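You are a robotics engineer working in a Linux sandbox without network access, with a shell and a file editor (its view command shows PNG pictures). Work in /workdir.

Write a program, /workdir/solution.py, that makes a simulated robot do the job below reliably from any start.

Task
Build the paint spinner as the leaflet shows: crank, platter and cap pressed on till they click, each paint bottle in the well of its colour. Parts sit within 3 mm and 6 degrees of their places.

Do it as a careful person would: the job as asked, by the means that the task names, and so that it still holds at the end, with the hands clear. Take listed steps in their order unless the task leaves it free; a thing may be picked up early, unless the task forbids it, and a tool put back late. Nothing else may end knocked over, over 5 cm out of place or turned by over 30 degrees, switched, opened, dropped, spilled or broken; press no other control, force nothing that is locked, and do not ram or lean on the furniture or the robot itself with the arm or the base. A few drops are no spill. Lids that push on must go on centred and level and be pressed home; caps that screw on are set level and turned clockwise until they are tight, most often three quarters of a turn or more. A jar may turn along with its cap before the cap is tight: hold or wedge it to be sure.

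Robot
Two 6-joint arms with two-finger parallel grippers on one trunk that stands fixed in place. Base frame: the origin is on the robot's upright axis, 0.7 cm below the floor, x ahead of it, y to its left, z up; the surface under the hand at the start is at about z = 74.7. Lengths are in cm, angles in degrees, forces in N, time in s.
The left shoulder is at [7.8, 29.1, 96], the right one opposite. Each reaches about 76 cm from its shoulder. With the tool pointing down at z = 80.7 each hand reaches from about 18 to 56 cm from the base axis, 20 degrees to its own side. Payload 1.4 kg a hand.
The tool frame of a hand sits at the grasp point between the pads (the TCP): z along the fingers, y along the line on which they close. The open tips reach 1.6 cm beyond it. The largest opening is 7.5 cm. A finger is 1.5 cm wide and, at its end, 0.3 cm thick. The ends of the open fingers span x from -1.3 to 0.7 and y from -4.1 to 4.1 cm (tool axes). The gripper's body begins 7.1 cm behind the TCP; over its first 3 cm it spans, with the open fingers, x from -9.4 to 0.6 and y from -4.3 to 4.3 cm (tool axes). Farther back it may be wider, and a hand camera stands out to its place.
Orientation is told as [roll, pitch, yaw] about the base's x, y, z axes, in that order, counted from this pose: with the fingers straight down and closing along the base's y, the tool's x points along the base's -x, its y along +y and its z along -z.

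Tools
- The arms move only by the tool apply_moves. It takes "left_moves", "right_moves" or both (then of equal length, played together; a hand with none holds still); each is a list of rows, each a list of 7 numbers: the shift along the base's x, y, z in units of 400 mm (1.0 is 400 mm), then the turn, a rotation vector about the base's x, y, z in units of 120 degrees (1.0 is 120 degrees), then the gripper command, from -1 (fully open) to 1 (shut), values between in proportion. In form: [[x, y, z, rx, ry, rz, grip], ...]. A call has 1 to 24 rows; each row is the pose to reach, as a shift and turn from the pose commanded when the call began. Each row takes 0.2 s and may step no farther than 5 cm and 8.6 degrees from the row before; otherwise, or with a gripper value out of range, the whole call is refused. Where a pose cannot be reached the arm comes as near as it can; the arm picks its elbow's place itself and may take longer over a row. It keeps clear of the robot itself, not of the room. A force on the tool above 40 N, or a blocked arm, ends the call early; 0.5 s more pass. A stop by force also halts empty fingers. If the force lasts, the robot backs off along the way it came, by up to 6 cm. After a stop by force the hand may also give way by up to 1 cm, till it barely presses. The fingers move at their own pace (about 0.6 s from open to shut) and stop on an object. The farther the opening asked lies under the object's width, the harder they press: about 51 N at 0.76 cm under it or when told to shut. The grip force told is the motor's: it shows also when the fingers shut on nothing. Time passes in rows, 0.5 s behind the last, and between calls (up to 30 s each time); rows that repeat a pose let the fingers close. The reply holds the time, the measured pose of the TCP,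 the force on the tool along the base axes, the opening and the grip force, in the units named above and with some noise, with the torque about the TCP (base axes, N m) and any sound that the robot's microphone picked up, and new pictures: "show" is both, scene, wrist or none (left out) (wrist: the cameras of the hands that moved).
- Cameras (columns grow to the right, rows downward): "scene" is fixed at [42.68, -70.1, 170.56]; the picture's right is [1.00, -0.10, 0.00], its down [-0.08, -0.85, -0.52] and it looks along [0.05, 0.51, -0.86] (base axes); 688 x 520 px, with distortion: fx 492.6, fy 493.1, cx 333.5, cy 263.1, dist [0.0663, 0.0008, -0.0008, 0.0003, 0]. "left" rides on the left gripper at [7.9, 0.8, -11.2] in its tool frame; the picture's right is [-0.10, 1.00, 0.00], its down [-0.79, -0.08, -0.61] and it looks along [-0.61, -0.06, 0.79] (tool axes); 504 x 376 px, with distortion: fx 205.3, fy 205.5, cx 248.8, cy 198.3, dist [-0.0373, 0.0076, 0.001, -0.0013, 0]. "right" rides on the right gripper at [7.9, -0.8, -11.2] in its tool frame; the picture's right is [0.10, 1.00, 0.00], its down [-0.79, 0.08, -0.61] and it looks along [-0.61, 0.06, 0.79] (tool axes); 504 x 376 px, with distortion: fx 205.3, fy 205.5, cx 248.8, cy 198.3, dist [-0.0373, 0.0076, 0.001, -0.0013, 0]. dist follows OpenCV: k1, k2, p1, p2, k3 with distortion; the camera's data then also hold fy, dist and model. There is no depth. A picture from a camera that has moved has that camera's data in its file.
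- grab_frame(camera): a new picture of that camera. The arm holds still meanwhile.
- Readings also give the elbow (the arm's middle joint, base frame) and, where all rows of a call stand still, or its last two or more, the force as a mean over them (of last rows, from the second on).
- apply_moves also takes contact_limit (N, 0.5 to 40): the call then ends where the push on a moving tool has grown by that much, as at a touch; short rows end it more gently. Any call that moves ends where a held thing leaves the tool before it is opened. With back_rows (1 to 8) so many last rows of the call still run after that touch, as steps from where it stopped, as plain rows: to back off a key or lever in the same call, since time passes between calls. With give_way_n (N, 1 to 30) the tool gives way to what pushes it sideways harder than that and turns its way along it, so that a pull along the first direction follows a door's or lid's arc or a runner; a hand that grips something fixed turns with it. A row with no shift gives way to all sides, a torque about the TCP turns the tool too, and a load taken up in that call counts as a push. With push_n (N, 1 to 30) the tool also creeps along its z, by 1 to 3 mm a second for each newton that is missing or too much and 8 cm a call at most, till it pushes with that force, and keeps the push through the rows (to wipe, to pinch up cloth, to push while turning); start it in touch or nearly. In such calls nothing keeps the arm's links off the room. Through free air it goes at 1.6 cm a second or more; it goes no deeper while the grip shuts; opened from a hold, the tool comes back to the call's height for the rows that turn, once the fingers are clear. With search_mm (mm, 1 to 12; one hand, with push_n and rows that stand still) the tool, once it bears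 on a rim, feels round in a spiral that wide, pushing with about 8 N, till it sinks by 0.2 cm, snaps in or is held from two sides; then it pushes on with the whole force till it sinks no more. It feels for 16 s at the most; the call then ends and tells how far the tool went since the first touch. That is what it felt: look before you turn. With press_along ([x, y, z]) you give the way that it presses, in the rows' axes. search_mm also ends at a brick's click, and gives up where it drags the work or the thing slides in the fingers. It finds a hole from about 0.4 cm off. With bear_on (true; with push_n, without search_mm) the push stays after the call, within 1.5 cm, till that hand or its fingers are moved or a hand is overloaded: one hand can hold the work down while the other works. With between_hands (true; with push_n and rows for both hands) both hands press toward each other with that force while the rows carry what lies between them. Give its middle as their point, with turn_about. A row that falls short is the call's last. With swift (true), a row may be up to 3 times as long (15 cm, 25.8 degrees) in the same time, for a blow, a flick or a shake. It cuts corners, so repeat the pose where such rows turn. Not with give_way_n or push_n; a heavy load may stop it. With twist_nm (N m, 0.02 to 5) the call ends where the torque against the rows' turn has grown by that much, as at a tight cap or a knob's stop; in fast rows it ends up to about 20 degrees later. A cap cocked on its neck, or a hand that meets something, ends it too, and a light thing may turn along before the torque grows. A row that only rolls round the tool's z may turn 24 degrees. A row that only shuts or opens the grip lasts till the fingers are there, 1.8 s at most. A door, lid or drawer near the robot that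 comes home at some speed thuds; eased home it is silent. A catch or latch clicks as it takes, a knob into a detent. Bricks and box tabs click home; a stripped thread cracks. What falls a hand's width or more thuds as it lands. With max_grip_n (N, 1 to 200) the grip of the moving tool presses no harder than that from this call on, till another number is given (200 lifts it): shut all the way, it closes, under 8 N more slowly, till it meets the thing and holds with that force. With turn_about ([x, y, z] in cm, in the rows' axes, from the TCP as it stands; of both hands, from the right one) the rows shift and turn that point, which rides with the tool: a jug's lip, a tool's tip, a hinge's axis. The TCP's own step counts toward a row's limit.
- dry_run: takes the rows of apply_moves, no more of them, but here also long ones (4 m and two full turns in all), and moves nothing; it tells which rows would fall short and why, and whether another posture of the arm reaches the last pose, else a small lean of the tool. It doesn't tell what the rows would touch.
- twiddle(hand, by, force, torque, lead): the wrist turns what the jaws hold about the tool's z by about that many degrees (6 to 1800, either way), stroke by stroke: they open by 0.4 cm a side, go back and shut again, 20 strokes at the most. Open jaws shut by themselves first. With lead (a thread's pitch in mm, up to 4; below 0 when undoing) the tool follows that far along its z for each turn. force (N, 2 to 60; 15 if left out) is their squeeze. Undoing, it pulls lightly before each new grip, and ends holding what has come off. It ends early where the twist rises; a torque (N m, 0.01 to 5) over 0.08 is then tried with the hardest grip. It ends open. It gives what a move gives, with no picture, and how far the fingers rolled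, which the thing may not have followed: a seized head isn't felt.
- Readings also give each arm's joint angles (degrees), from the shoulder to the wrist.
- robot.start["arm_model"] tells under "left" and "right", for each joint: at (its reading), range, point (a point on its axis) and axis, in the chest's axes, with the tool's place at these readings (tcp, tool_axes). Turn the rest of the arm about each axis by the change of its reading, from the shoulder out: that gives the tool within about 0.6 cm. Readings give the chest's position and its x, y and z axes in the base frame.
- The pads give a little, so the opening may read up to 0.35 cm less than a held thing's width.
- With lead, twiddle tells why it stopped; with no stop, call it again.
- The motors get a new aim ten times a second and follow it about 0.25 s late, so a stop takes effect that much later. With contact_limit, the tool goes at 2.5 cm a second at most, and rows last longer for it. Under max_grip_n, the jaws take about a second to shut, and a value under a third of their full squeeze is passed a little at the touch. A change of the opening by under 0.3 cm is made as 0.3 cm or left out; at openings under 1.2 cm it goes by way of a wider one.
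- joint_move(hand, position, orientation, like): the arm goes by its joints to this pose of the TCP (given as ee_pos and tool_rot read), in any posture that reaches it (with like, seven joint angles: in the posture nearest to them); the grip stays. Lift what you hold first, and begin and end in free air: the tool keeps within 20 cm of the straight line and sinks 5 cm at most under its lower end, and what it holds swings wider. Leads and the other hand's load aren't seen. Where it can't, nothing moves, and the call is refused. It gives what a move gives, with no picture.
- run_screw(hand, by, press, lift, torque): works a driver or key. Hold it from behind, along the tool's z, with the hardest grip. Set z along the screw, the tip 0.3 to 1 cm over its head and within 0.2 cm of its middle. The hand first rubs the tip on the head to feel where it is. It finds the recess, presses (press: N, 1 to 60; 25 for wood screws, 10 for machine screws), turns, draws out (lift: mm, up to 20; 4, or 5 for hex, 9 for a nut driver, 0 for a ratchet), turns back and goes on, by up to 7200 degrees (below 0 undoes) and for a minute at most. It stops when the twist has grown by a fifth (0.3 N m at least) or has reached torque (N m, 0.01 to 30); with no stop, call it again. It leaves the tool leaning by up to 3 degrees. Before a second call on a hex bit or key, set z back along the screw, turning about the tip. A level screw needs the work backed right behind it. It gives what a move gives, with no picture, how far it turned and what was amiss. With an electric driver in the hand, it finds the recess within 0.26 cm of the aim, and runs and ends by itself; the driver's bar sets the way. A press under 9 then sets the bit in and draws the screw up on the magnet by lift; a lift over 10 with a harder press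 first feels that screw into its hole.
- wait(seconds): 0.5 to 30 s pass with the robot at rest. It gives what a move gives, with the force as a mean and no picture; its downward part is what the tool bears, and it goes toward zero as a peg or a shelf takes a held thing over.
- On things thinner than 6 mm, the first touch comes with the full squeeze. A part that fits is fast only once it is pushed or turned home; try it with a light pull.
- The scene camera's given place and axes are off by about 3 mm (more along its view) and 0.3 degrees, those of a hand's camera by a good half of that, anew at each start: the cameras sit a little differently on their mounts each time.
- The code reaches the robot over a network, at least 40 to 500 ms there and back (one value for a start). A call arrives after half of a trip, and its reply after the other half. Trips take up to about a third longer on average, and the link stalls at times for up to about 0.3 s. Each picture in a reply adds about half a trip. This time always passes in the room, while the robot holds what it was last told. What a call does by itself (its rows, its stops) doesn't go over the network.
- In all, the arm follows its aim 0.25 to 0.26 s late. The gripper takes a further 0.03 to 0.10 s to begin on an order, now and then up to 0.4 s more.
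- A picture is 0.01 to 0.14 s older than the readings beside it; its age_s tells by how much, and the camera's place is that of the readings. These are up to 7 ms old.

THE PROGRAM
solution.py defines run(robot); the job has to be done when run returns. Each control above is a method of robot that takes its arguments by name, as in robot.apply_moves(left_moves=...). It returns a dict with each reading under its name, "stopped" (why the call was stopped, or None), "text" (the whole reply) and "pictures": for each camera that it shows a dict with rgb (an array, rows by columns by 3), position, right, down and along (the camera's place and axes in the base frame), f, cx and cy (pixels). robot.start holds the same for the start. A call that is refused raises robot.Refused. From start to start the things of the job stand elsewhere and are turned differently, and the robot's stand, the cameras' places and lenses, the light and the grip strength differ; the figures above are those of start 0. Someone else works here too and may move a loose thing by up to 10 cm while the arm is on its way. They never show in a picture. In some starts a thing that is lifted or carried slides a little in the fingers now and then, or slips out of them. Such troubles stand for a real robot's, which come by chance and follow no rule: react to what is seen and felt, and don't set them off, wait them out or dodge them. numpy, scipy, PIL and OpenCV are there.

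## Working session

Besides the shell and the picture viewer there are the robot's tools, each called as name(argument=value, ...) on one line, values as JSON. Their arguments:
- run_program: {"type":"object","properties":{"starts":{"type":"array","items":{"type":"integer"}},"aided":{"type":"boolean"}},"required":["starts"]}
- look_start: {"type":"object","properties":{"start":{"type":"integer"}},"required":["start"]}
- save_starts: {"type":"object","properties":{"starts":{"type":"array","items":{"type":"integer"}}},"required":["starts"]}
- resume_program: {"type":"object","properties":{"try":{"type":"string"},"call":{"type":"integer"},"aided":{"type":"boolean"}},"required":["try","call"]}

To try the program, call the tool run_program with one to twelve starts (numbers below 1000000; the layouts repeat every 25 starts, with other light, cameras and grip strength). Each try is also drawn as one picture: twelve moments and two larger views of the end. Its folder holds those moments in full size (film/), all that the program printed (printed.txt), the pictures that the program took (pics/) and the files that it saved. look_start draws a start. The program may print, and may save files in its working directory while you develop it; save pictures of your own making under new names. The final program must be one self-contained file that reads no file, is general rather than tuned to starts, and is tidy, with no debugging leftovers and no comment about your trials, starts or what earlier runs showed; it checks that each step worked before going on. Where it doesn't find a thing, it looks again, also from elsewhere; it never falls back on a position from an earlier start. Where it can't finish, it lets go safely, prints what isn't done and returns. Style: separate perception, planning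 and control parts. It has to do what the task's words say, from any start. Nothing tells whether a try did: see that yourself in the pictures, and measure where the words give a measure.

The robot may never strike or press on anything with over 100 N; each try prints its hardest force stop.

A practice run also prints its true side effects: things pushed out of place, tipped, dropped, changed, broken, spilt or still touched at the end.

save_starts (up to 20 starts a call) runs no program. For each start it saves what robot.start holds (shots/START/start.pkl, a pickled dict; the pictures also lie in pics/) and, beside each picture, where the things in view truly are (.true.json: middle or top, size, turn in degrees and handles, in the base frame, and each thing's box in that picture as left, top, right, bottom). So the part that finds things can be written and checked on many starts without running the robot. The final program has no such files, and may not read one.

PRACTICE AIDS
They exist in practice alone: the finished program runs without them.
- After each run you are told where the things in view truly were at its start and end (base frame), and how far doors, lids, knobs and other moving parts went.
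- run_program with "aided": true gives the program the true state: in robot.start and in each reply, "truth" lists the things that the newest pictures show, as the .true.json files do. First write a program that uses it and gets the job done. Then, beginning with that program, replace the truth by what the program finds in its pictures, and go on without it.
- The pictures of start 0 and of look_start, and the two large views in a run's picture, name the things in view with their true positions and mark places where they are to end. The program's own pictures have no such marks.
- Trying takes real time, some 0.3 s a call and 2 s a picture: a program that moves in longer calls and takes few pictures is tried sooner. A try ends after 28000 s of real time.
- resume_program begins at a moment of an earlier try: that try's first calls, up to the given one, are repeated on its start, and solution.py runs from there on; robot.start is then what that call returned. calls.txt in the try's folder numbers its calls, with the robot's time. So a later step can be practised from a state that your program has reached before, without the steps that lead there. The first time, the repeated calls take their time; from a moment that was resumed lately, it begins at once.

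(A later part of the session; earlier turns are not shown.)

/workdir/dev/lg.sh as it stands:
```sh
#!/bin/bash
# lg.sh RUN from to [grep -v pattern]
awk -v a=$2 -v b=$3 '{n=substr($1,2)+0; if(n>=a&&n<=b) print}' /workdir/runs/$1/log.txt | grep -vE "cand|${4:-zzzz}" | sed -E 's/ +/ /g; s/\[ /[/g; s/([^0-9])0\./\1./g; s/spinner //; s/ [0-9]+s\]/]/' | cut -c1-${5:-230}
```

```bash
cd /workdir && dev/lg.sh 013_start2 0 2000 zzzz 170 | grep -E '=====|TROUBLE|plan|ON BASE|lick' | awk 'length>0' | cut -c1-150 | uniq | head -90
```

```text
[46] ===== red gear
[46] plan red gear left .50 slant 29.79 [-66. 62. 57. 30. 1. -1.] [. . 3.] 3.36 None
[50] plan red gear left -.51 slant 29.49 [-66. 63. 54. 32. . -2.] [. . 3.] 3.36 None
[72] ON BASE [-5.97 2.55 2.08] .32 129.01 TRUE red gear [-5.94 2.49 2.1 ] tilt 0 yaw -123 base [53.2, -1.2] -93.0
[72] ===== yellow gear
[72] plan yellow gear right 1.46 slant 43.43 [9. 69. 53. 15. -1. .] [. . 2.05] 3.53 None
[75] plan yellow gear right .16 slant 39.69 [9. 72. 44. 25. -4. -2.] [. . 2.05] 3.53 None
[103] ON BASE [-1.47 2.54 2.12] .10 153.64 TRUE yellow gear [-1.43 2.53 2.1 ] tilt 0 yaw -89 base [53.2, -1.2] -93.0
[103] ===== blue gear
[103] plan blue gear right .71 slant 29.84 [-18. 66. 49. 35. -2. -11.] [. . 2.6] 3.56 None
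[106] plan blue gear right -.33 slant 29.50 [-17. 66. 49. 36. -6. -15.] [. . 2.6] 3.56 None
[130] ON BASE [5.46 2.56 2.07] .13 151.93 TRUE blue gear [5.48 2.49 2.1 ] tilt 0 yaw 27 base [53.2, -1.2] -93.0
[130] ===== gear bridge
[130] plan gear bridge right 2.30 slant 35.70 [-11. 45. 90. 49. 35. 103.] [-1. . .28] 6.76 None
[133] plan gear bridge right 1.54 slant 39.69 [-11. 49. 85. 54. 39. 103.] [-1. . .28] 6.76 None
[237] TROUBLE the gear bridge does not go onto its seat
[243] plan gear bridge right 2.91 slant 19.56 [-14. 51. 85. 49. 19. -76.] [-1. . .28] 6.76 None
[247] plan gear bridge right 1.89 slant 17.98 [-13. 50. 86. 49. 17. -77.] [-1. . .28] 6.76 None
[330] TROUBLE the gear bridge does not go onto its seat
[336] plan gear bridge right 2.30 slant 39.34 [-10. 49. 85. 54. 39. 102.] [-1. . .28] 6.76 None
[340] plan gear bridge right 1.35 slant 39.70 [-11. 50. 84. 54. 39. 102.] [-1. . .28] 6.76 None
[427] TROUBLE the gear bridge does not go onto its seat
[434] plan gear bridge right 2.73 slant 40.04 [-11. 50. 84. 54. 39. 102.] [-1. . .28] 6.76 None
[437] plan gear bridge right 1.74 slant 39.68 [-11. 49. 84. 54. 39. 102.] [-1. . .28] 6.76 None
[536] TROUBLE the gear bridge does not go onto its seat
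[542] plan gear bridge right 2.61 slant 39.87 [-11. 49. 84. 54. 39. 102.] [-1. . .28] 6.76 None
[545] plan gear bridge right 1.56 slant 39.69 [-10. 49. 84. 54. 39. 102.] [-1. . .28] 6.76 None
[647] TROUBLE the gear bridge does not go onto its seat
[654] plan gear bridge right 2.58 slant 39.76 [-11. 50. 84. 54. 39. 102.] [-1. . .28] 6.76 None
[657] plan gear bridge right 1.57 slant 39.72 [-11. 50. 84. 54. 39. 101.] [-1. . .28] 6.76 None
[754] TROUBLE the gear bridge does not go onto its seat
[760] ===== orange crank
[760] plan orange crank right 4.95 slant 11.25 [20. 45. 97. 48. 5. -49.] [2.92 . 3.3 ] 3.20 None
[763] plan orange crank right 5.15 slant 8.06 [33. 26. 125. 22. 3. 29.] [. . .98] 3.57 [38.54 -30.38 77.04]
[765] plan orange crank right 4.13 slant 8.60 [32. 26. 125. 22. 4. 30.] [. . .98] 3.57 [38.54 -30.38 77.04]
[778] plan orange crank right 2.36 slant 29.87 [-28. 39. 115. 31. 29. -79.] [2.92 . 3.3 ] 3.20 None
[781] plan orange crank right 1.67 slant 29.47 [-27. 40. 114. 33. 29. -79.] [2.92 . 3.3 ] 3.20 None
[799] ON BASE [5.54 2.59 6.62] 1.40 -157.63 TRUE orange crank [4.3 1.93 6.6 ] tilt 0 yaw -154 base [53.2, -1.2] -93.0
[802] ON BASE [5.4 2.52 6.54] .74 -155.40 TRUE orange crank [4.3 1.93 6.6 ] tilt 0 yaw -154 base [53.2, -1.2] -93.0
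[816] TROUBLE the crank is not on its shaft
[816] ===== splash guard
[816] plan splash guard left .28 slant 20.96 [5. 62. 53. 43. 4. -5.] [. -6.7 3. ] 2.10 None
[820] plan splash guard left -.69 slant 20.93 [5. 61. 54. 43. 3. -8.] [. -6.7 3. ] 2.10 None
[824] TROUBLE the hand met something on its way to the splash guard
[824] plan splash guard left .27 slant 21.01 [21. 59. 57. 41. -. 8.] [. 6.7 3. ] 2.10 None
[827] plan splash guard left -.70 slant 20.77 [21. 62. 53. 44. -3. 3.] [. 6.7 3. ] 2.10 None
[906] TROUBLE the splash guard does not go onto its seat
[912] plan splash guard left .29 slant 20.30 [11. 57. 61. 41. -4. -.] [. 6.7 3. ] 2.10 None
[915] plan splash guard left -.69 slant 20.57 [11. 57. 62. 40. -4. .] [. 6.7 3. ] 2.10 None
[980] ON BASE [-5.98 2.56 5.26] 4.68 92.81 TRUE splash guard [-5.74 2.6 4.4 ] tilt 5 yaw 65 base [53.2, -1.2] -93.0
[980] ===== black platter
[980] plan black platter left .46 slant 28.68 [-37. 21. 131. -2. 1. -.] [. . 2.9] 2.96 None
[983] plan black platter left -.52 slant 29.38 [-37. 21. 132. -4. 1. -1.] [. . 2.9] 2.96 None
[1016] TROUBLE the black platter is not on its seat
[1016] ===== round card
[1016] plan round card right 7.65 slant 72.78 [59. 66. 90. -48. -12. 88.] [4.2 . .07] 5.45 None
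[1020] plan round card right 6.80 slant 73.37 [60. 65. 90. -48. -12. 87.] [4.2 . .07] 5.45 None
[1035] TROUBLE the round card is not seen in the hand
[1042] plan round card left 9.23 slant 70.95 [11. 37. 156. -74. -50. -100.] [4.2 . .07] 5.45 None
[1048] plan round card right 8.92 slant 73.69 [58. 66. 91. -50. -6. 87.] [4.2 . .07] 5.45 None
[1054] plan round card right 6.99 slant 73.62 [57. 65. 92. -49. -4. 90.] [4.2 . .07] 5.45 None
[1075] TROUBLE the round card is not seen in the hand
[1082] plan round card left 9.36 slant 73.64 [13. 39. 154. -74. -55. -100.] [4.2 . .07] 5.45 None
[1087] TROUBLE no grip on the round card is in reach
[1089] TROUBLE no grip on the round card is in reach
[1091] TROUBLE no grip on the round card is in reach
[1093] TROUBLE no grip on the round card is in reach
[1093] ===== purple cap
[1093] plan purple cap left .46 slant 28.90 [5. 33. 114. 3. 1. -.] [. . 1.4] 4.36 None
[1095] plan purple cap left -.53 slant 29.52 [6. 33. 114. 3. 1. -1.] [. . 1.4] 4.36 None
[1118] ON BASE [-6.17 2.17 9.7 ] .44 63.59 TRUE purple cap [-5.94 2.49 9.3 ] tilt 0 yaw -114 base [53.2, -1.2] -93.0
[1121] ON BASE [-6.17 2.18 9.69] .44 61.88 TRUE purple cap [-5.94 2.49 9.3 ] tilt 0 yaw -114 base [53.2, -1.2] -93.0
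[1132] ON BASE [-6.13 2.19 9.78] 5.41 63.40 TRUE purple cap [-5.94 2.49 9.3 ] tilt 0 yaw -114 base [53.2, -1.2] -93.0
[1144] ON BASE [-6.16 2.16 9.8 ] 2.99 59.42 TRUE purple cap [-5.94 2.49 9.3 ] tilt 0 yaw -114 base [53.2, -1.2] -93.0
[1151] TROUBLE the purple cap does not click
[1151] ===== blue paint bottle
[1151] plan blue paint bottle right .00 slant 9.71 [43. 43. 86. 42. -1. -2.] [. . 4.4] 4.82 None
[1155] plan blue paint bottle right -1.00 slant 9.16 [42. 44. 85. 43. -1. -3.] [. . 4.4] 4.82 None
[1175] ON BASE [10.96 -6.17 1.77] 1.20 108.16 TRUE blue paint bottle [11.04 -6.23 2. ] tilt 0 yaw 65 base [53.2, -1.2] -93.0
[1175] ===== yellow paint bottle
[1175] plan yellow paint bottle right 6.33 slant 12.57 [-53. 68. 46. 56. -7. -84.] [. . 4.4] 4.82 [36.27 3.86 76.65]
[1183] plan yellow paint bottle right -.86 slant 16.98 [-28. 35. 101. 28. 5. 24.] [. . 4.4] 4.82 None
[1185] plan yellow paint bottle right -.87 slant 16.74 [-27. 36. 100. 28. 4. 20.] [. . 4.4] 4.82 None
[1209] ON BASE [5.97 -6.21 1.9 ] .91 135.75 TRUE yellow paint bottle [6.13 -6.19 2. ] tilt 0 yaw 53 base [53.2, -1.2] -93.0
[1209] ===== red paint bottle
[1209] plan red paint bottle right .31 slant 17.16 [14. 17. 126. 21. -2. -4.] [. . 4.4] 4.82 None
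[1212] plan red paint bottle right -.69 slant 16.82 [15. 17. 127. 20. -2. -1.] [. . 4.4] 4.82 None
[1234] ON BASE [.94 -6.15 1.78] 1.27 131.00 TRUE red paint bottle [1.12 -6.15 2. ] tilt 0 yaw -159 base [53.2, -1.2] -93.0
```

```bash
cd /workdir && ls && wc -l src/* && cat mk.sh && cat dev/lg.sh dev/rs.sh
```

```text
dev
exp
mk.sh
pics
runs
shots
solution.py
src
start0
view
  179 src/a_geom.py
   24 src/b0_colour.py
  150 src/b_shape.py
  145 src/c_model.py
  250 src/d_vision.py
  210 src/e_find.py
   97 src/f_plan.py
  280 src/g_grasp.py
  137 src/h_control.py
  194 src/i_task.py
  270 src/j_build.py
   50 src/z_dev.py
 1986 total
#!/bin/bash
# ./mk.sh -> dev build ; ./mk.sh final -> clean build
cd /workdir
if [ "$1" = final ]; then cat src/[a-y]*.py | grep -v '#DEV' > solution.py; else cat src/[a-z]*.py $1 > solution.py; fi
python3 -m py_compile solution.py && rm -rf __pycache__
#!/bin/bash
# lg.sh RUN from to [grep -v pattern]
awk -v a=$2 -v b=$3 '{n=substr($1,2)+0; if(n>=a&&n<=b) print}' /workdir/runs/$1/log.txt | grep -vE "cand|${4:-zzzz}" | sed -E 's/ +/ /g; s/\[ /[/g; s/([^0-9])0\./\1./g; s/spinner //; s/ [0-9]+s\]/]/' | cut -c1-${5:-230}
#!/bin/bash
# rs.sh RUN CALL [extra] : dev build that resumes from checkpoint cpCALL.pkl of RUN
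cd /workdir; echo "CP='$(base64 -w0 runs/$1/cp$2.pkl)'" > /tmp/cp.py; cat $3 /dev/null >> /tmp/cp.py; ./mk.sh /tmp/cp.py
```

```bash
cd /workdir && cat src/h_control.py src/i_task.py
```

```text
# =====================================================================
# Control: one arm, in true (calibrated) poses
# =====================================================================

class Link:
    """The robot and its latest readings."""

    def __init__(self, robot):
        self.robot, self.readings = robot, dict(robot.start)
        self.tints = {camera: [] for camera in (*HANDS, "scene")}
        self.clicks = 0

    def move(self, **arguments):
        reply = self.robot.apply_moves(**arguments)
        DEV.reply(arguments, reply)  #DEV
        self.readings.update(reply)
        self.clicks += "click" in reply["text"]
        return reply

    def picture(self, camera):
        reply = self.robot.grab_frame(camera=camera)
        DEV.reply(camera, reply)  #DEV
        return Picture(reply["pictures"][camera], self.tints[camera])


class Arm:
    def __init__(self, link, hand):
        self.link, self.hand = link, hand
        first = link.picture(hand)
        self.model = ArmModel(hand, inv(self.reading) @ first.told)
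        self.command, self.opening = self.reading, FULL_OPENING
        self.parked = False

    def read(self, name):
        return self.link.readings[f"{self.hand}_{name}"]

    @property
    def reading(self):
        turn = Rotation.from_euler("xyz", self.read("tool_rot"), degrees=True).as_matrix()
        return pose(turn @ DOWN, self.read("ee_pos"))

    @property
    def joints(self):
        return solve_joints(self.hand, self.reading)[0]

    @property
    def tool(self):
        return self.model.tool_at(self.joints)

    @property
    def gap(self):
        return self.read("finger_gap")

    def picture(self):
        picture, tool = self.link.picture(self.hand), self.tool
        picture.camera = tool @ self.model.mount
        picture.hand = [(fingers_shape(self.gap), tool), (PALM, tool)]
        return picture

    def _play(self, aims, **options):
        """Sends commanded poses as rows; tells whether they all ran without a stop."""
        grip = float(np.clip(1 - 2 * self.opening / FULL_OPENING, -1, 1))
        for first in range(0, len(aims), 24):
            chunk = aims[first:first + 24]
            steps = [difference(self.command, aim) for aim in chunk]
            rows = [[*map(float, shift / 40), *map(float, turn / 120), grip] for shift, turn in steps]
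            stopped = self.link.move(**{f"{self.hand}_moves": rows}, **options)["stopped"]
            if stopped or "push_n" in options:
                last = min([self.command] + chunk, key=lambda aim: stride(aim, self.reading, 1.0))
                self.command = pose(last[:3, :3], self.reading[:3, 3])
                return not stopped
            self.command = chunk[-1]
        return True

    def follow(self, path, pace=4.0, **options):
        """Goes through joint postures at a pace in cm a row, gently at both ends."""
        aims = [self.command] + [arm_points(self.hand, q)[2] for q in path]
        marks = np.cumsum([0] + [stride(a, b, pace) + 1e-9 for a, b in zip(aims, aims[1:])])
        steps = np.ones(math.ceil(marks[-1]))
        steps = np.concatenate([[0.3, 0.65], steps[1:], [0.65, 0.3]]) if len(steps) > 1 else steps
        stations = np.interp(np.cumsum(steps) / steps.sum() * marks[-1], marks, np.arange(len(aims)))
        index = np.minimum(stations.astype(int), len(aims) - 2)
        return self._play([blend(aims[k], aims[k + 1], at - k) for k, at in zip(index, stations)], **options)

    def glide(self, goal, pace=1.5, **options):
        """Goes to a tool pose on a straight line."""
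        start = self.tool
        count = math.ceil(stride(start, goal, 1.5) + 1e-6)
        path = [nearest_joints(self.model, blend(start, goal, (k + 1) / count)) for k in range(count)]
        return self.follow(path, pace, **options)

    def trim(self):
        """In free air: takes the lag of the joints into the estimate of the commanded pose."""
        self.command = blend(self.command, self.reading, 1.0 if stride(self.command, self.reading, 0.5) > 1 else 0.5)

    def settle(self, goal, tolerance, tries=3):
        """Goes to a tool pose in free air, and corrects what the soft joints leave over."""
        goal = self.model.tool_at(nearest_joints(self.model, goal))
        for _ in range(tries):
            shift, turn = difference(self.tool, goal)
            if norm(shift) < tolerance and norm(turn) < 0.5 + 3 * tolerance:
                return
            self.glide(goal)
            self.trim()

    def feel_way(self, goal, pace=1.5, limit=7):
        """Goes to a tool pose unless something is in the way; friction alone can stop it once."""
        for _ in range(4):
            before = self.tool
            if self.glide(goal, pace, contact_limit=limit):
                return True
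            if stride(before, self.tool, 0.3) < 1:
                break
        return stride(self.tool, goal, 0.4) < 1

    def push(self, force, rows=2, **options):
        """Presses straight down, then eases off."""
        self._play([self.command] * rows, push_n=force, press_along=[0, 0, -1], **options)
        DEV.note('   pushed to', self.tool[:3, 3])  #DEV
        for _ in range(4):
            if self.read("ft_force")[2] < 4:
                break
            self._play([self.command] * 6, push_n=1, press_along=[0, 0, -1])
        DEV.note('   eased to', self.tool[:3, 3])  #DEV

    def set_opening(self, opening, **options):
        if self.opening != min(opening, FULL_OPENING):
            self.opening = min(opening, FULL_OPENING)
            self._play([self.command] * 3, **options)


def stride(a, b, pace):
    """How many rows lie between two poses at a pace in cm a row."""
    shift, turn = difference(a, b)
    return max(norm(shift) / pace, norm(turn) / min(7.5, 3 + 3 * pace))


# =====================================================================
# Control: moving about and looking
# =====================================================================

class Trouble(Exception):
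    """A step did not work."""


class Load:
    """A part in a hand: where it was taken, and its pose in the tool frame."""

    def __init__(self, arm, name, source):
        self.arm, self.name, self.source = arm, name, source
        self.held, self.gap, self.job = inv(arm.tool) @ source, arm.gap, JOBS[name]

    @property
    def place(self):
        return self.arm.tool @ self.held

    @property
    def lost(self):
        return self.arm.gap < 0.3 * self.gap - 0.02

    def tool_for(self, place):
        return place @ inv(self.held)


# Views of the base for calibrating an arm: place along the base, distance, turn and lean.
CALIBRATION_VIEWS = ((0, 32, 0, 10), (-5, 24, 50, 20), (4, 22, 25, 45), (0, 22, 0, 0), (-4, 22, -25, 40), (5, 24, -50, 15))


class Bench:
    """Both arms and what they know of the table."""

    def __init__(self, robot):
        self.link, self.scene = Link(robot), Scene()
        self.arms = [Arm(self.link, hand) for hand in HANDS]
        self.models = [arm.model for arm in self.arms]
        self.load, self.area = None, None

    def arms_near(self, point):
        return sorted(self.arms, key=lambda arm: norm(arm.model.outward(point)))

    def check_load(self):
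        if self.load and self.load.lost:
            raise Trouble(f"the {self.load.name} slipped out of the hand")

    def travel(self, arm, goal):
        for other in self.arms:
            if other is not arm:
                self.park(other)
        self._go(arm, goal)

    def _go(self, arm, goal):
        arm.parked, points, without = False, hand_points(arm.gap), ()
        if self.load and self.load.arm is arm:
            own = KINDS[self.load.name].shape.points
            points, without = np.concatenate([points, apply(self.load.held, own[::len(own) // 150 + 1])]), (self.load.name,)
        for _ in range(3):
            done = arm.follow(plan_path(self.scene, arm.model, arm.tool, goal, points, *without), 3.0 if without else 4.0)
            arm.trim()
            self.check_load()
            if done:
                return
        raise Trouble(f"the {arm.hand} arm is blocked")

    def park(self, arm):
        if not arm.parked:
            self._go(arm, arm.model.tool_at(PARKED[arm.hand]))
            arm.parked = True

    def tour(self, arm, turn=0.0):
        pictures = []
        for goal in survey_poses(arm.model, self.scene.table, turn):
            self.travel(arm, goal)
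            pictures.append(arm.picture())
        return pictures

    def look_at(self, arm, target, distance, turn=0.0, lean=10.0):
        goal = look_pose(arm.model, target, distance, turn, lean, self.scene.table + CRUISE_HEIGHT + 2.5)
        if goal is not None:
            self.travel(arm, goal)
        return arm.picture()

    def _spot_base(self, arm):
        """Finds the base roughly, with an arm that is not yet calibrated."""
        for target in ((50, 5), (50, -10), (50, 20), (62, 5), (38, 5)):
            if self.scene.find(BASE, [self.look_at(arm, vec(*target, self.scene.table), 40)], tilt=4.0):
                self.scene.loose[BASE] = levelled(self.scene.loose[BASE], self.scene.table)
                return
        if not self.scene.find(BASE, [self.link.picture("scene")]):
            raise Trouble("the base is not in sight")

    def _sight_base(self, arm):
        """Fits the arm's errors to views of the base; gives the sightings if they agree."""
        base, sightings, pictures = self.scene.loose[BASE], [], []
        for along, *way in CALIBRATION_VIEWS:
            pictures.append(self.look_at(arm, apply(base, (along, 0, DECK)), *way))
            view = self.scene.view(pictures[-1], BASE)
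            fit = fit_thing(view, BASE, base, (1, 1, 1, 4, 4, 4), (30, 20, 12, 7, 4, 3, 2)[bool(sightings):],
                            pose(None, arm.tool[:3, 3]))
            DEV.fit('calib', view, BASE, fit)  #DEV
            if fit.good(0.55, 120):
                sightings.append((arm.joints, base @ inv(fit.place) @ view.camera, fit.covariance))
                fit_errors(arm.model, sightings)
        fit_mount(arm.model, pictures)
        return sightings if len(sightings) >= 4 and fit_errors(arm.model, sightings).max() < 5 else None

    def calibrate(self, arm, first):
        for attempt in range(4):
            arm.model.errors[:] = 0
            if first or attempt:
                self._spot_base(arm)
            sightings = self._sight_base(arm)
            if sightings:
                if first or attempt:
                    self.scene.loose[BASE] = settle_frame(arm.model, sightings, self.scene.loose[BASE], first)
                    self.scene.table = self.scene.loose[BASE][2, 3]
                DEV.note('errors', arm.hand, arm.model.errors, DEV.err(BASE, self.scene.loose[BASE]))  #DEV
                return
        raise Trouble(f"the {arm.hand} arm's views of the base do not agree")

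    def survey(self):
        pictures = []
        for arm in self.arms:
            self.calibrate(arm, not pictures)
            pictures += self.tour(arm)
        DEV.dump('survey', (self.scene.table, self.scene.loose, [(p.data, p.camera, p.hand[0][1]) for p in pictures], self.link.tints, DEV.truth))  #DEV
        for name in (*PARTS, *BOARDS):
            if not self.scene.find(name, pictures) and name in PARTS and len(pictures) <= 8:
                pictures += [picture for arm in self.arms[::-1] for picture in self.tour(arm, 18)]
                self.scene.find(name, pictures)
            DEV.compare(name, self.scene.place(name))  #DEV
        self.area = kit_area(self.scene)

    def seek(self, name):
        """Looks for a lost thing: where it last was, then all over the table."""
        last = self.scene.loose.get(name)
        arms = self.arms if last is None else self.arms_near(last[:3, 3])
        for turn in (0, 40, -40) if last is not None else ():
            if self.scene.find(name, [self.look_at(arms[0], vec(*last[:2, 3], self.scene.table), 30, turn)]):
                return
        for turn in (0, 18):
            for arm in arms:
                if self.scene.find(name, self.tour(arm, turn) + [self.link.picture("scene")]):
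                    return
        raise Trouble(f"the {name} is not in sight")

    def spot(self, name, picture):
        """Brings the pose of a thing and its neighbours up to date; tells whether this picture did it."""
        if not self.scene.refresh(name, picture):
            self.seek(name)
            return False
        self.scene.refresh_around(name, picture)
        return True

    def sight_base(self, picture):
        """Fits the base in a close picture; tells whether it is where it was."""
        scene, tool = self.scene, picture.hand[0][1]
        view, expected = scene.view(picture, BASE), levelled(scene.loose[BASE], scene.table)
        for reaches in ((9, 5, 3, 2), (18, 12, 7, 4, 2, 2)):
            fit = fit_thing(view, BASE, expected, (0.4, 0.4, 0.2, 0.4, 0.4, 1.0), reaches, pose(None, tool[:3, 3]))
            DEV.fit('base', view, BASE, fit)  #DEV
            if fit.good(0.55, 50):
                scene.loose[BASE] = fit.place
                return True
        return False

    def sight_load(self, picture):
        """Fits the held part in a picture, allowing for more and more sliding."""
        self.check_load()
        load = self.load
        view, pivot = self.scene.view(picture, load.name), load.arm.tool @ pose(None, EZ * 0.8)
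        for slack, reaches in ((0.8, (9, 5, 3, 2)), (3.0, (24, 16, 10, 6, 4, 2, 2))):
            fit = fit_thing(view, load.name, load.place, vec(0.3, 0.15, 0.3, 3, 6, 4) * slack, reaches, pivot)
            DEV.fit('held', view, load.name, fit)  #DEV
            DEV.note('   held change', *difference(load.held, inv(load.arm.tool) @ fit.place))  #DEV
            if fit.good(0.6, 30):
                load.held, self.scene.loose[load.name] = inv(load.arm.tool) @ fit.place, fit.place
                return
        raise Trouble(f"the {load.name} is not seen in the hand")

    def sight_mounted(self, arm, name):
        """Fits a part on the base, from where the hand is or else from other places; tells whether it is seen."""
        for turn in (None, 0, 40, -40):
            picture = arm.picture() if turn is None else self.look_at(arm, self.scene.place(name)[:3, 3], 20, turn, 20)
            place = self.scene.track(name, picture) if self.sight_base(picture) else None
            if place is not None:
                self.scene.mounted[name] = inv(self.scene.place(BASE)) @ place
                DEV.note('ON BASE', self.scene.mounted[name][:3, 3], angle_between(self.scene.mounted[name][:3, 2], EZ), heading(self.scene.mounted[name][:3, 0]), DEV.rel(name))  #DEV
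                return True
        return False
```

```bash
cd /workdir && cat src/j_build.py src/z_dev.py
```

```text
# =====================================================================
# Control: taking, carrying and putting down
# =====================================================================

class Handler(Bench):
    def touch(self, name, point, gap=0.0, tilts=(0,)):
        """Sets the fingertips lightly on a point of a thing; gives the arm."""
        tools = touch_poses(point, gap, tilts)
        choice = best_touch(self.scene, self.models, name, tools, gap)
        if choice is None:
            raise Trouble(f"the {name} is out of reach")
        arm, tool, before = self.arms[choice[0]], tools[choice[1]], self.scene.place(name)
        arm.set_opening(FULL_OPENING)
        self.travel(arm, shifted(tool, EZ * 3.5))
        if not (self.sight_mounted(arm, name) if name in self.scene.mounted else self.spot(name, arm.picture())):
            raise Trouble(f"the {name} is not where it was")
        tool = shifted(tool, self.scene.place(name)[:3, 3] - before[:3, 3])
        self.travel(arm, shifted(tool, EZ * 3))
        arm.set_opening(gap, max_grip_n=200)
        arm.settle(shifted(tool, EZ * 0.6), 0.15, 4)
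        arm.glide(shifted(tool, EZ * -0.6), 0.25, contact_limit=4)
        return arm

    def draw_in(self, name):
        """Slides a thing on which no grip is to be had toward the nearer shoulder."""
        place = self.scene.place(name)
        outward = self.arms_near(place[:3, 3])[0].model.outward(place[:3, 3])
        way = -unit(outward) if norm(outward) > 38 else unit(outward)
        point = drag_point(self.scene, name, way)
        if point is None:
            raise Trouble(f"no grip on the {name} is in reach")
        arm = self.touch(name, point, tilts=(-60, -50, -30, 0, 30, 50, 60))
        start = arm.tool
        arm.follow([nearest_joints(arm.model, shifted(start, way * step - EZ * 0.25)) for step in range(7)], 0.5)
        arm.settle(shifted(arm.tool, EZ * 4), 0.5)

    def approach(self, name):
        """Brings an open hand over the part, and plans the carry from a close look."""
        planner, arm, fresh = TransferPlanner(self.scene, self.models, name, self.area), None, False
        if name not in self.scene.loose:
            self.seek(name)
        for _ in range(9):
            plan = planner.plan(arm and arm.tool)
            if plan is None:
                if fresh:
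                    self.draw_in(name)
                target = self.scene.place(name)[:3, 3]
                arm, fresh = None, self.spot(name, self.look_at(self.arms_near(target)[0], target, 22))
                continue
            DEV.note('plan', name, plan.model.hand, plan.cost, 'slant', angle_between(plan.take[:3, 2], -EZ), plan.model.joints_for(plan.take)[0].round(), plan.grip.point, plan.grip.opening, None if plan.rest is None else plan.rest[:3, 3])  #DEV
            arm, hover = self.arms[self.models.index(plan.model)], JOBS[name].hover(plan.take, HOVER)
            if fresh and stride(arm.tool, arm.model.tool_at(nearest_joints(arm.model, hover)), 1.0) < 2:
                return arm, plan
            arm.set_opening(FULL_OPENING)
            self.travel(arm, hover)
            fresh = self.spot(name, arm.picture())
        raise Trouble(f"no steady grip on the {name} is to be had")

    def take(self, name):
        arm, plan = self.approach(name)
        job = JOBS[name]
        arm.set_opening(plan.grip.opening)
        arm.settle(job.hover(plan.take, 4.5), 0.3)
        way_in = [job.hover(plan.take, 0.0 if job.standoff else 1.8), plan.take]
        for goal in way_in:
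            if not arm.feel_way(goal):
                self.withdraw(arm, job)
                raise Trouble(f"the hand met something on its way to the {name}")
            arm.settle(goal, 0.15)
        arm.set_opening(0, max_grip_n=job.squeeze)
        if not -0.6 < arm.gap - plan.grip.width < 0.4:
            arm.set_opening(max(plan.grip.opening, arm.gap + 0.6))
            self.withdraw(arm, job)
            raise Trouble(f"the fingers did not close on the {name}")
        self.load = Load(arm, name, self.scene.loose[name] if KINDS[name].period else plan.source)
        arm.settle(shifted(arm.tool, EZ * 3), 0.5)
        self.sight_load(arm.picture())
        return plan

    def withdraw(self, arm, job):
        start = arm.tool
        if job.standoff:
            arm.glide(job.hover(start, 0.0))
        arm.settle(job.hover(start, 5.0), 0.6)

    def release(self):
        load, self.load = self.load, None
        self.scene.loose[load.name] = load.place
        load.arm.set_opening(load.arm.gap + load.job.room)
        self.withdraw(load.arm, load.job)

    def put_down(self, rests):
        """Leaves the held part at the best of some rests, or else where it was taken."""
        load = self.load
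        poses = np.array([each for rest in rests for each in variants(load.name, rest)] or [load.source])
        choice = best_pose(self.scene, load.arm.model, load.name, poses, load.held, load.gap, 3.0)
        rest = load.source if choice is None else poses[choice]
        self.travel(load.arm, load.tool_for(shifted(rest, EZ * 2.0)))
        load.arm.settle(load.tool_for(shifted(rest, EZ * 1.2)), 0.2)
        load.arm.feel_way(load.tool_for(shifted(rest, EZ * -0.5)), 0.3, 4)
        self.release()

    def empty_hand(self):
        """After trouble: puts down what a hand still holds."""
        load = self.load
        if load and not load.lost:
            spots = [] if load.name in (CARD, BRIDGE) else free_spots(self.scene, load.name, self.area)
            try:
                self.put_down([rest for spot in spots for rest in rest_poses(load.name, spot)])
            except Trouble:
                if not load.lost:
                    load.arm.feel_way(shifted(load.arm.tool, EZ * -20), 0.5, 4)
        if self.load:
            self.release()


# =====================================================================
# Control: the job, step by step
# =====================================================================

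SEATED, SNAP_TRAVEL = 0.2, 0.45


class Builder(Handler):
    def miss(self, seat):
        """Where the held part is, from its seat, in the axes of the base."""
        return (inv(self.scene.place(BASE)) @ self.load.place)[:3, 3] - seat[:3, 3]

    def over(self, seat, offset):
        return self.load.tool_for(self.scene.place(BASE) @ shifted(seat, offset))

    def sight(self):
        """Fits the held part and the base in one picture."""
        picture = self.load.arm.picture()
        self.sight_load(picture)
        if not self.sight_base(picture):
            raise Trouble("the base is not where it was")

    def present(self):
        """Carries the held part over its seat, following the base if it has been moved; gives the seat."""
        load, scene = self.load, self.scene
        for _ in range(4):
            seats = seat_poses(scene, load.name)
            choice = best_pose(scene, load.arm.model, load.name, scene.place(BASE) @ seats, load.held, load.gap, load.job.entry + 0.5)
            if choice is None:
                raise Trouble(f"the seat of the {load.name} is out of reach")
            self.travel(load.arm, self.over(seats[choice], EZ * (load.job.entry + 2.0)))
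            picture = load.arm.picture()
            self.sight_load(picture)
            if self.sight_base(picture):
                return seats[choice]
            if not (scene.find(BASE, [picture]) or scene.find(BASE, [self.look_at(load.arm, scene.place(BASE)[:3, 3], 38)])):
                break
        raise Trouble("the base is not where it was")

    def lower(self, seat):
        """Lowers the held part onto its seat; where it catches, feels for the hole or lifts and aims anew."""
        load, arm, job = self.load, self.load.arm, self.load.job
        height, aim, low_enough = job.entry + 0.4, np.zeros(3), SEATED + SNAP_TRAVEL * job.snaps
        for attempt in range(10):
            arm.settle(self.over(seat, EZ * (height + 0.2)), 0.2)
            self.sight()
            arm.settle(self.over(seat, aim + EZ * height), 0.1, 5)
            DEV.note('hover', self.miss(seat))  #DEV
            arm.glide(self.over(seat, aim - EZ * (0.5 - job.standoff / 6)), 0.25, contact_limit=5)
            DEV.note('touch', self.miss(seat))  #DEV
            self.sight()
            DEV.note('seen', self.miss(seat), DEV.rel(load.name))  #DEV
            if self.miss(seat)[2] > low_enough and job.centred:
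                arm.push(8, search_mm=4)
                self.sight()
                DEV.note('seen', self.miss(seat), DEV.rel(load.name))  #DEV
            miss = self.miss(seat)
            if miss[2] < low_enough:
                return
            height, aim = min(miss[2], job.entry) + 0.4, np.clip((aim - miss) * (0.6, 0.6, 0), -0.2, 0.2)
            if load.name in GEARS[1:] and miss[2] < 1.3:
                seat = seat @ spun(KINDS[load.name].period * 0.17 * (attempt + 1) * (-1) ** attempt)
        raise Trouble(f"the {load.name} does not go onto its seat")

    def press_home(self, name):
        """Presses on a part with the fingertips till it clicks."""
        top = {CRANK: 1.97, PLATTER: 3.6, CAP: 2.7}[name]
        for _ in range(3):
            clicks = self.link.clicks
            arm = self.touch(name, apply(self.scene.place(name), EZ * top))
            arm.push(30, 12)
            arm.settle(shifted(arm.tool, EZ * 4), 0.6)
            if self.link.clicks > clicks:
                return
        raise Trouble(f"the {name} does not click")

    def aim_crank(self, arm):
        """Pushes the crank round till it points as the leaflet shows."""
        for _ in range(6):
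            sweep = abs(heading(self.scene.mounted[CRANK][:3, 0])) > 3.5 and crank_sweep(self.scene, self.models)
            if not sweep:
                return
            arm, path = self.arms[sweep[0]], sweep[1]
            if stride(arm.tool, shifted(path[0], EZ * 3.5), 4.0) > 1.5:
                arm.set_opening(FULL_OPENING)
                self.travel(arm, shifted(path[0], EZ * 3.5))
            else:
                arm.set_opening(0)
                arm.settle(shifted(path[0], EZ * 2.5), 0.3)
                if arm.feel_way(path[0]):
                    arm.follow([nearest_joints(arm.model, tool) for tool in path], 0.4, contact_limit=15)
                arm.settle(shifted(arm.tool, EZ * 3.5), 0.6)
                arm.set_opening(FULL_OPENING)
            if not self.sight_mounted(arm, CRANK):
                raise Trouble("the crank is not on its shaft")

    def centre_card(self, arm):
        """Slides the card with two fingertips till it lies in the middle of the platter."""
        for _ in range(6):
            if norm((self.scene.mounted[CARD] - JOBS[CARD].seat)[:2, 3]) < 0.18:
                return
            arm = self.touch(CARD, apply(self.scene.place(CARD), EZ * 0.15), 4.5)
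            way = self.scene.place(BASE)[:3, :2] @ (JOBS[CARD].seat - self.scene.mounted[CARD])[:2, 3]
            start = arm.tool
            arm.glide(shifted(start, way + unit(way) * 0.1 - EZ * 0.1), 0.1)
            DEV.note('slid', way, arm.tool[:3, 3] - start[:3, 3])  #DEV
            arm.settle(shifted(arm.tool, EZ * 3.5), 0.6)
            arm.set_opening(FULL_OPENING)
            if not self.sight_mounted(arm, CARD):
                raise Trouble("the card is not on the platter")

    def insert(self):
        load, scene, clicks = self.load, self.scene, self.link.clicks
        arm, name, job = load.arm, load.name, load.job
        self.lower(self.present())
        if job.snaps and job.centred and self.link.clicks == clicks:
            arm.push(30, 12)
        self.release()
        scene.mounted[name] = job.seat @ spun(heading((inv(scene.place(BASE)) @ scene.loose.pop(name))[:3, 0]))
        if not self.sight_mounted(arm, name):
            raise Trouble(f"the {name} is not on its seat")
        if name == CRANK:
            self.aim_crank(arm)
        if name == CARD:
            self.centre_card(arm)
        if job.snaps and self.link.clicks == clicks:
            self.press_home(name)

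    def mount(self, name):
        for _ in range(6):
            try:
                plan = self.take(name)
                if plan.rest is None:
                    self.insert()
                    return True
                self.put_down([plan.rest])
            except Trouble as trouble:
                DEV.note('TROUBLE', trouble)  #DEV
                self.empty_hand()
                if name in self.scene.mounted:
                    return False
        return False


def run(robot):
    DEV.reply('start', robot.start)  #DEV
    builder = Builder(robot)
    DEV.resume(builder) or builder.survey()
    for name in JOBS:
        DEV.checkpoint(builder, name)  #DEV
        if name not in builder.scene.mounted:
            builder.mount(name)
import pickle, time, os
np.set_printoptions(precision=2, suppress=True, linewidth=200)
class Dev:
    def __init__(s): s.truth={}; s.calls=0; s.t=0; s.n=0; s.f=None; s.t0=time.time(); s.quiet=False
    def note(s,*a):
        if s.quiet: return
        if s.f is None: s.f=open('log.txt','w')
        print(f'[{s.calls} {s.t:.0f}s]',*[f'{x:.2f}' if isinstance(x,(float,np.floating)) else x for x in a],file=s.f,flush=True)
    def reply(s,args,r):
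        if args!='start': s.calls+=1
        s.t=r.get('time',s.t)
        if r.get('pictures'):
            for t in r.get('truth',[]): s.truth[t['name']]=t
        if isinstance(args,dict):
            h='left' if 'left_moves' in args else 'right'; o={k:v for k,v in args.items() if not k.endswith('_moves')}
            extra={k:v for k,v in r.items() if not k.startswith(('left_','right_','chest','left joints','right joints')) and k not in('time','text','pictures','truth','stopped')}
            if o or r['stopped'] or extra: s.note('  .',h[0],len(args[h+'_moves']),np.array(args[h+'_moves'][-1][:3])*40,{k:v for k,v in o.items() if k!='press_along'},'F',r[h+'_ft_force'],'gap',r[h+'_finger_gap'],r[h+'_grasp_force'],(r['stopped'] or '')[:70],{k[:150]:str(v)[:200] for k,v in extra.items() if not k.startswith('stopped')} or '')
    def checkpoint(s,b,name):
        s.note('=====',name)
        s.dump(f'cp{s.calls}',(b.scene.table,b.scene.loose,b.scene.mounted,b.area,b.link.tints,[(a.model.errors,a.model.mount,a.command,a.opening,a.parked) for a in b.arms],s.calls,s.n))
    def resume(s,b):
        if 'CP' not in globals(): return False
        import base64
        b.scene.table,b.scene.loose,b.scene.mounted,b.area,b.link.tints,A,s.calls,s.n=pickle.loads(base64.b64decode(CP))
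        for a,x in zip(b.arms,A): a.model.errors,a.model.mount,a.command,a.opening,a.parked=x
        return True
    def dump(s,name,x): pickle.dump(x,open(name+'.pkl','wb'))
    def err(s,name,place):
        t=s.truth.get(name)
        if place is None: return 'MISSING'
        tilt=angle_between(place[:3,2],EZ); c=apply(place,KINDS[name].shape.middle)
        if t is None: return f'at {c} tilt {tilt:.1f}'
        return f"err {c-t['centre']} tilt {tilt:.1f}/{t['tilt']} yaw {wrap(heading(place[:3,0])-t['yaw'],KINDS[name].period or 1e-3):.1f}"
    def compare(s,name,place): s.note('cmp',name,s.err(name,place))
    def rel(s,name):
        if name not in s.truth or BASE not in s.truth: return ''
        b=s.truth[BASE]; t=s.truth[name]; B=pose(rot(EZ*b['yaw']),[*b['centre'][:2],b['foot_top_z'][0]])
        return f"TRUE {name} {apply(inv(B),[*t['centre'][:2],t['foot_top_z'][0]])} tilt {t['tilt']} yaw {wrap(t['yaw']-b['yaw']):.0f} base {b['centre'][:2]} {b['yaw']}"
    def fit(s,tag,view,name,fit):
        if s.quiet: return
        s.n+=1; s.note(f'fit#{s.n}',tag,name,fit.support,fit.count,'sd',np.sqrt(np.diag(fit.covariance)),s.err(name,fit.place))
        P=view.picture; k=2; im=cv2.resize(P.rgb[:,:,::-1].astype(np.uint8),None,fx=k,fy=k,interpolation=cv2.INTER_CUBIC)
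        pts,n,c=view.outline(KINDS[name].shape,fit.place); px=P.project(apply(view.into@fit.place,pts))
        if len(pts):
            off,cl=view.find_edges(px,n,c,3)
            for q,o,w in zip(px,off,cl):
                cv2.circle(im,tuple(int(v*16) for v in ((q+.5)*k-.5)),16,(0,255,0) if w>.3 and abs(o)<1 else (255,0,255) if w>.3 else (255,255,0),-1,cv2.LINE_AA,4)
        im=np.ascontiguousarray(im[::-1,::-1]); cv2.putText(im,f'{s.n} {tag} {name} {fit.support:.2f}',(5,745),0,1,(0,0,255),2)
        cv2.imwrite(f'fit{s.n:03d}.jpg',im)
DEV=Dev()
```

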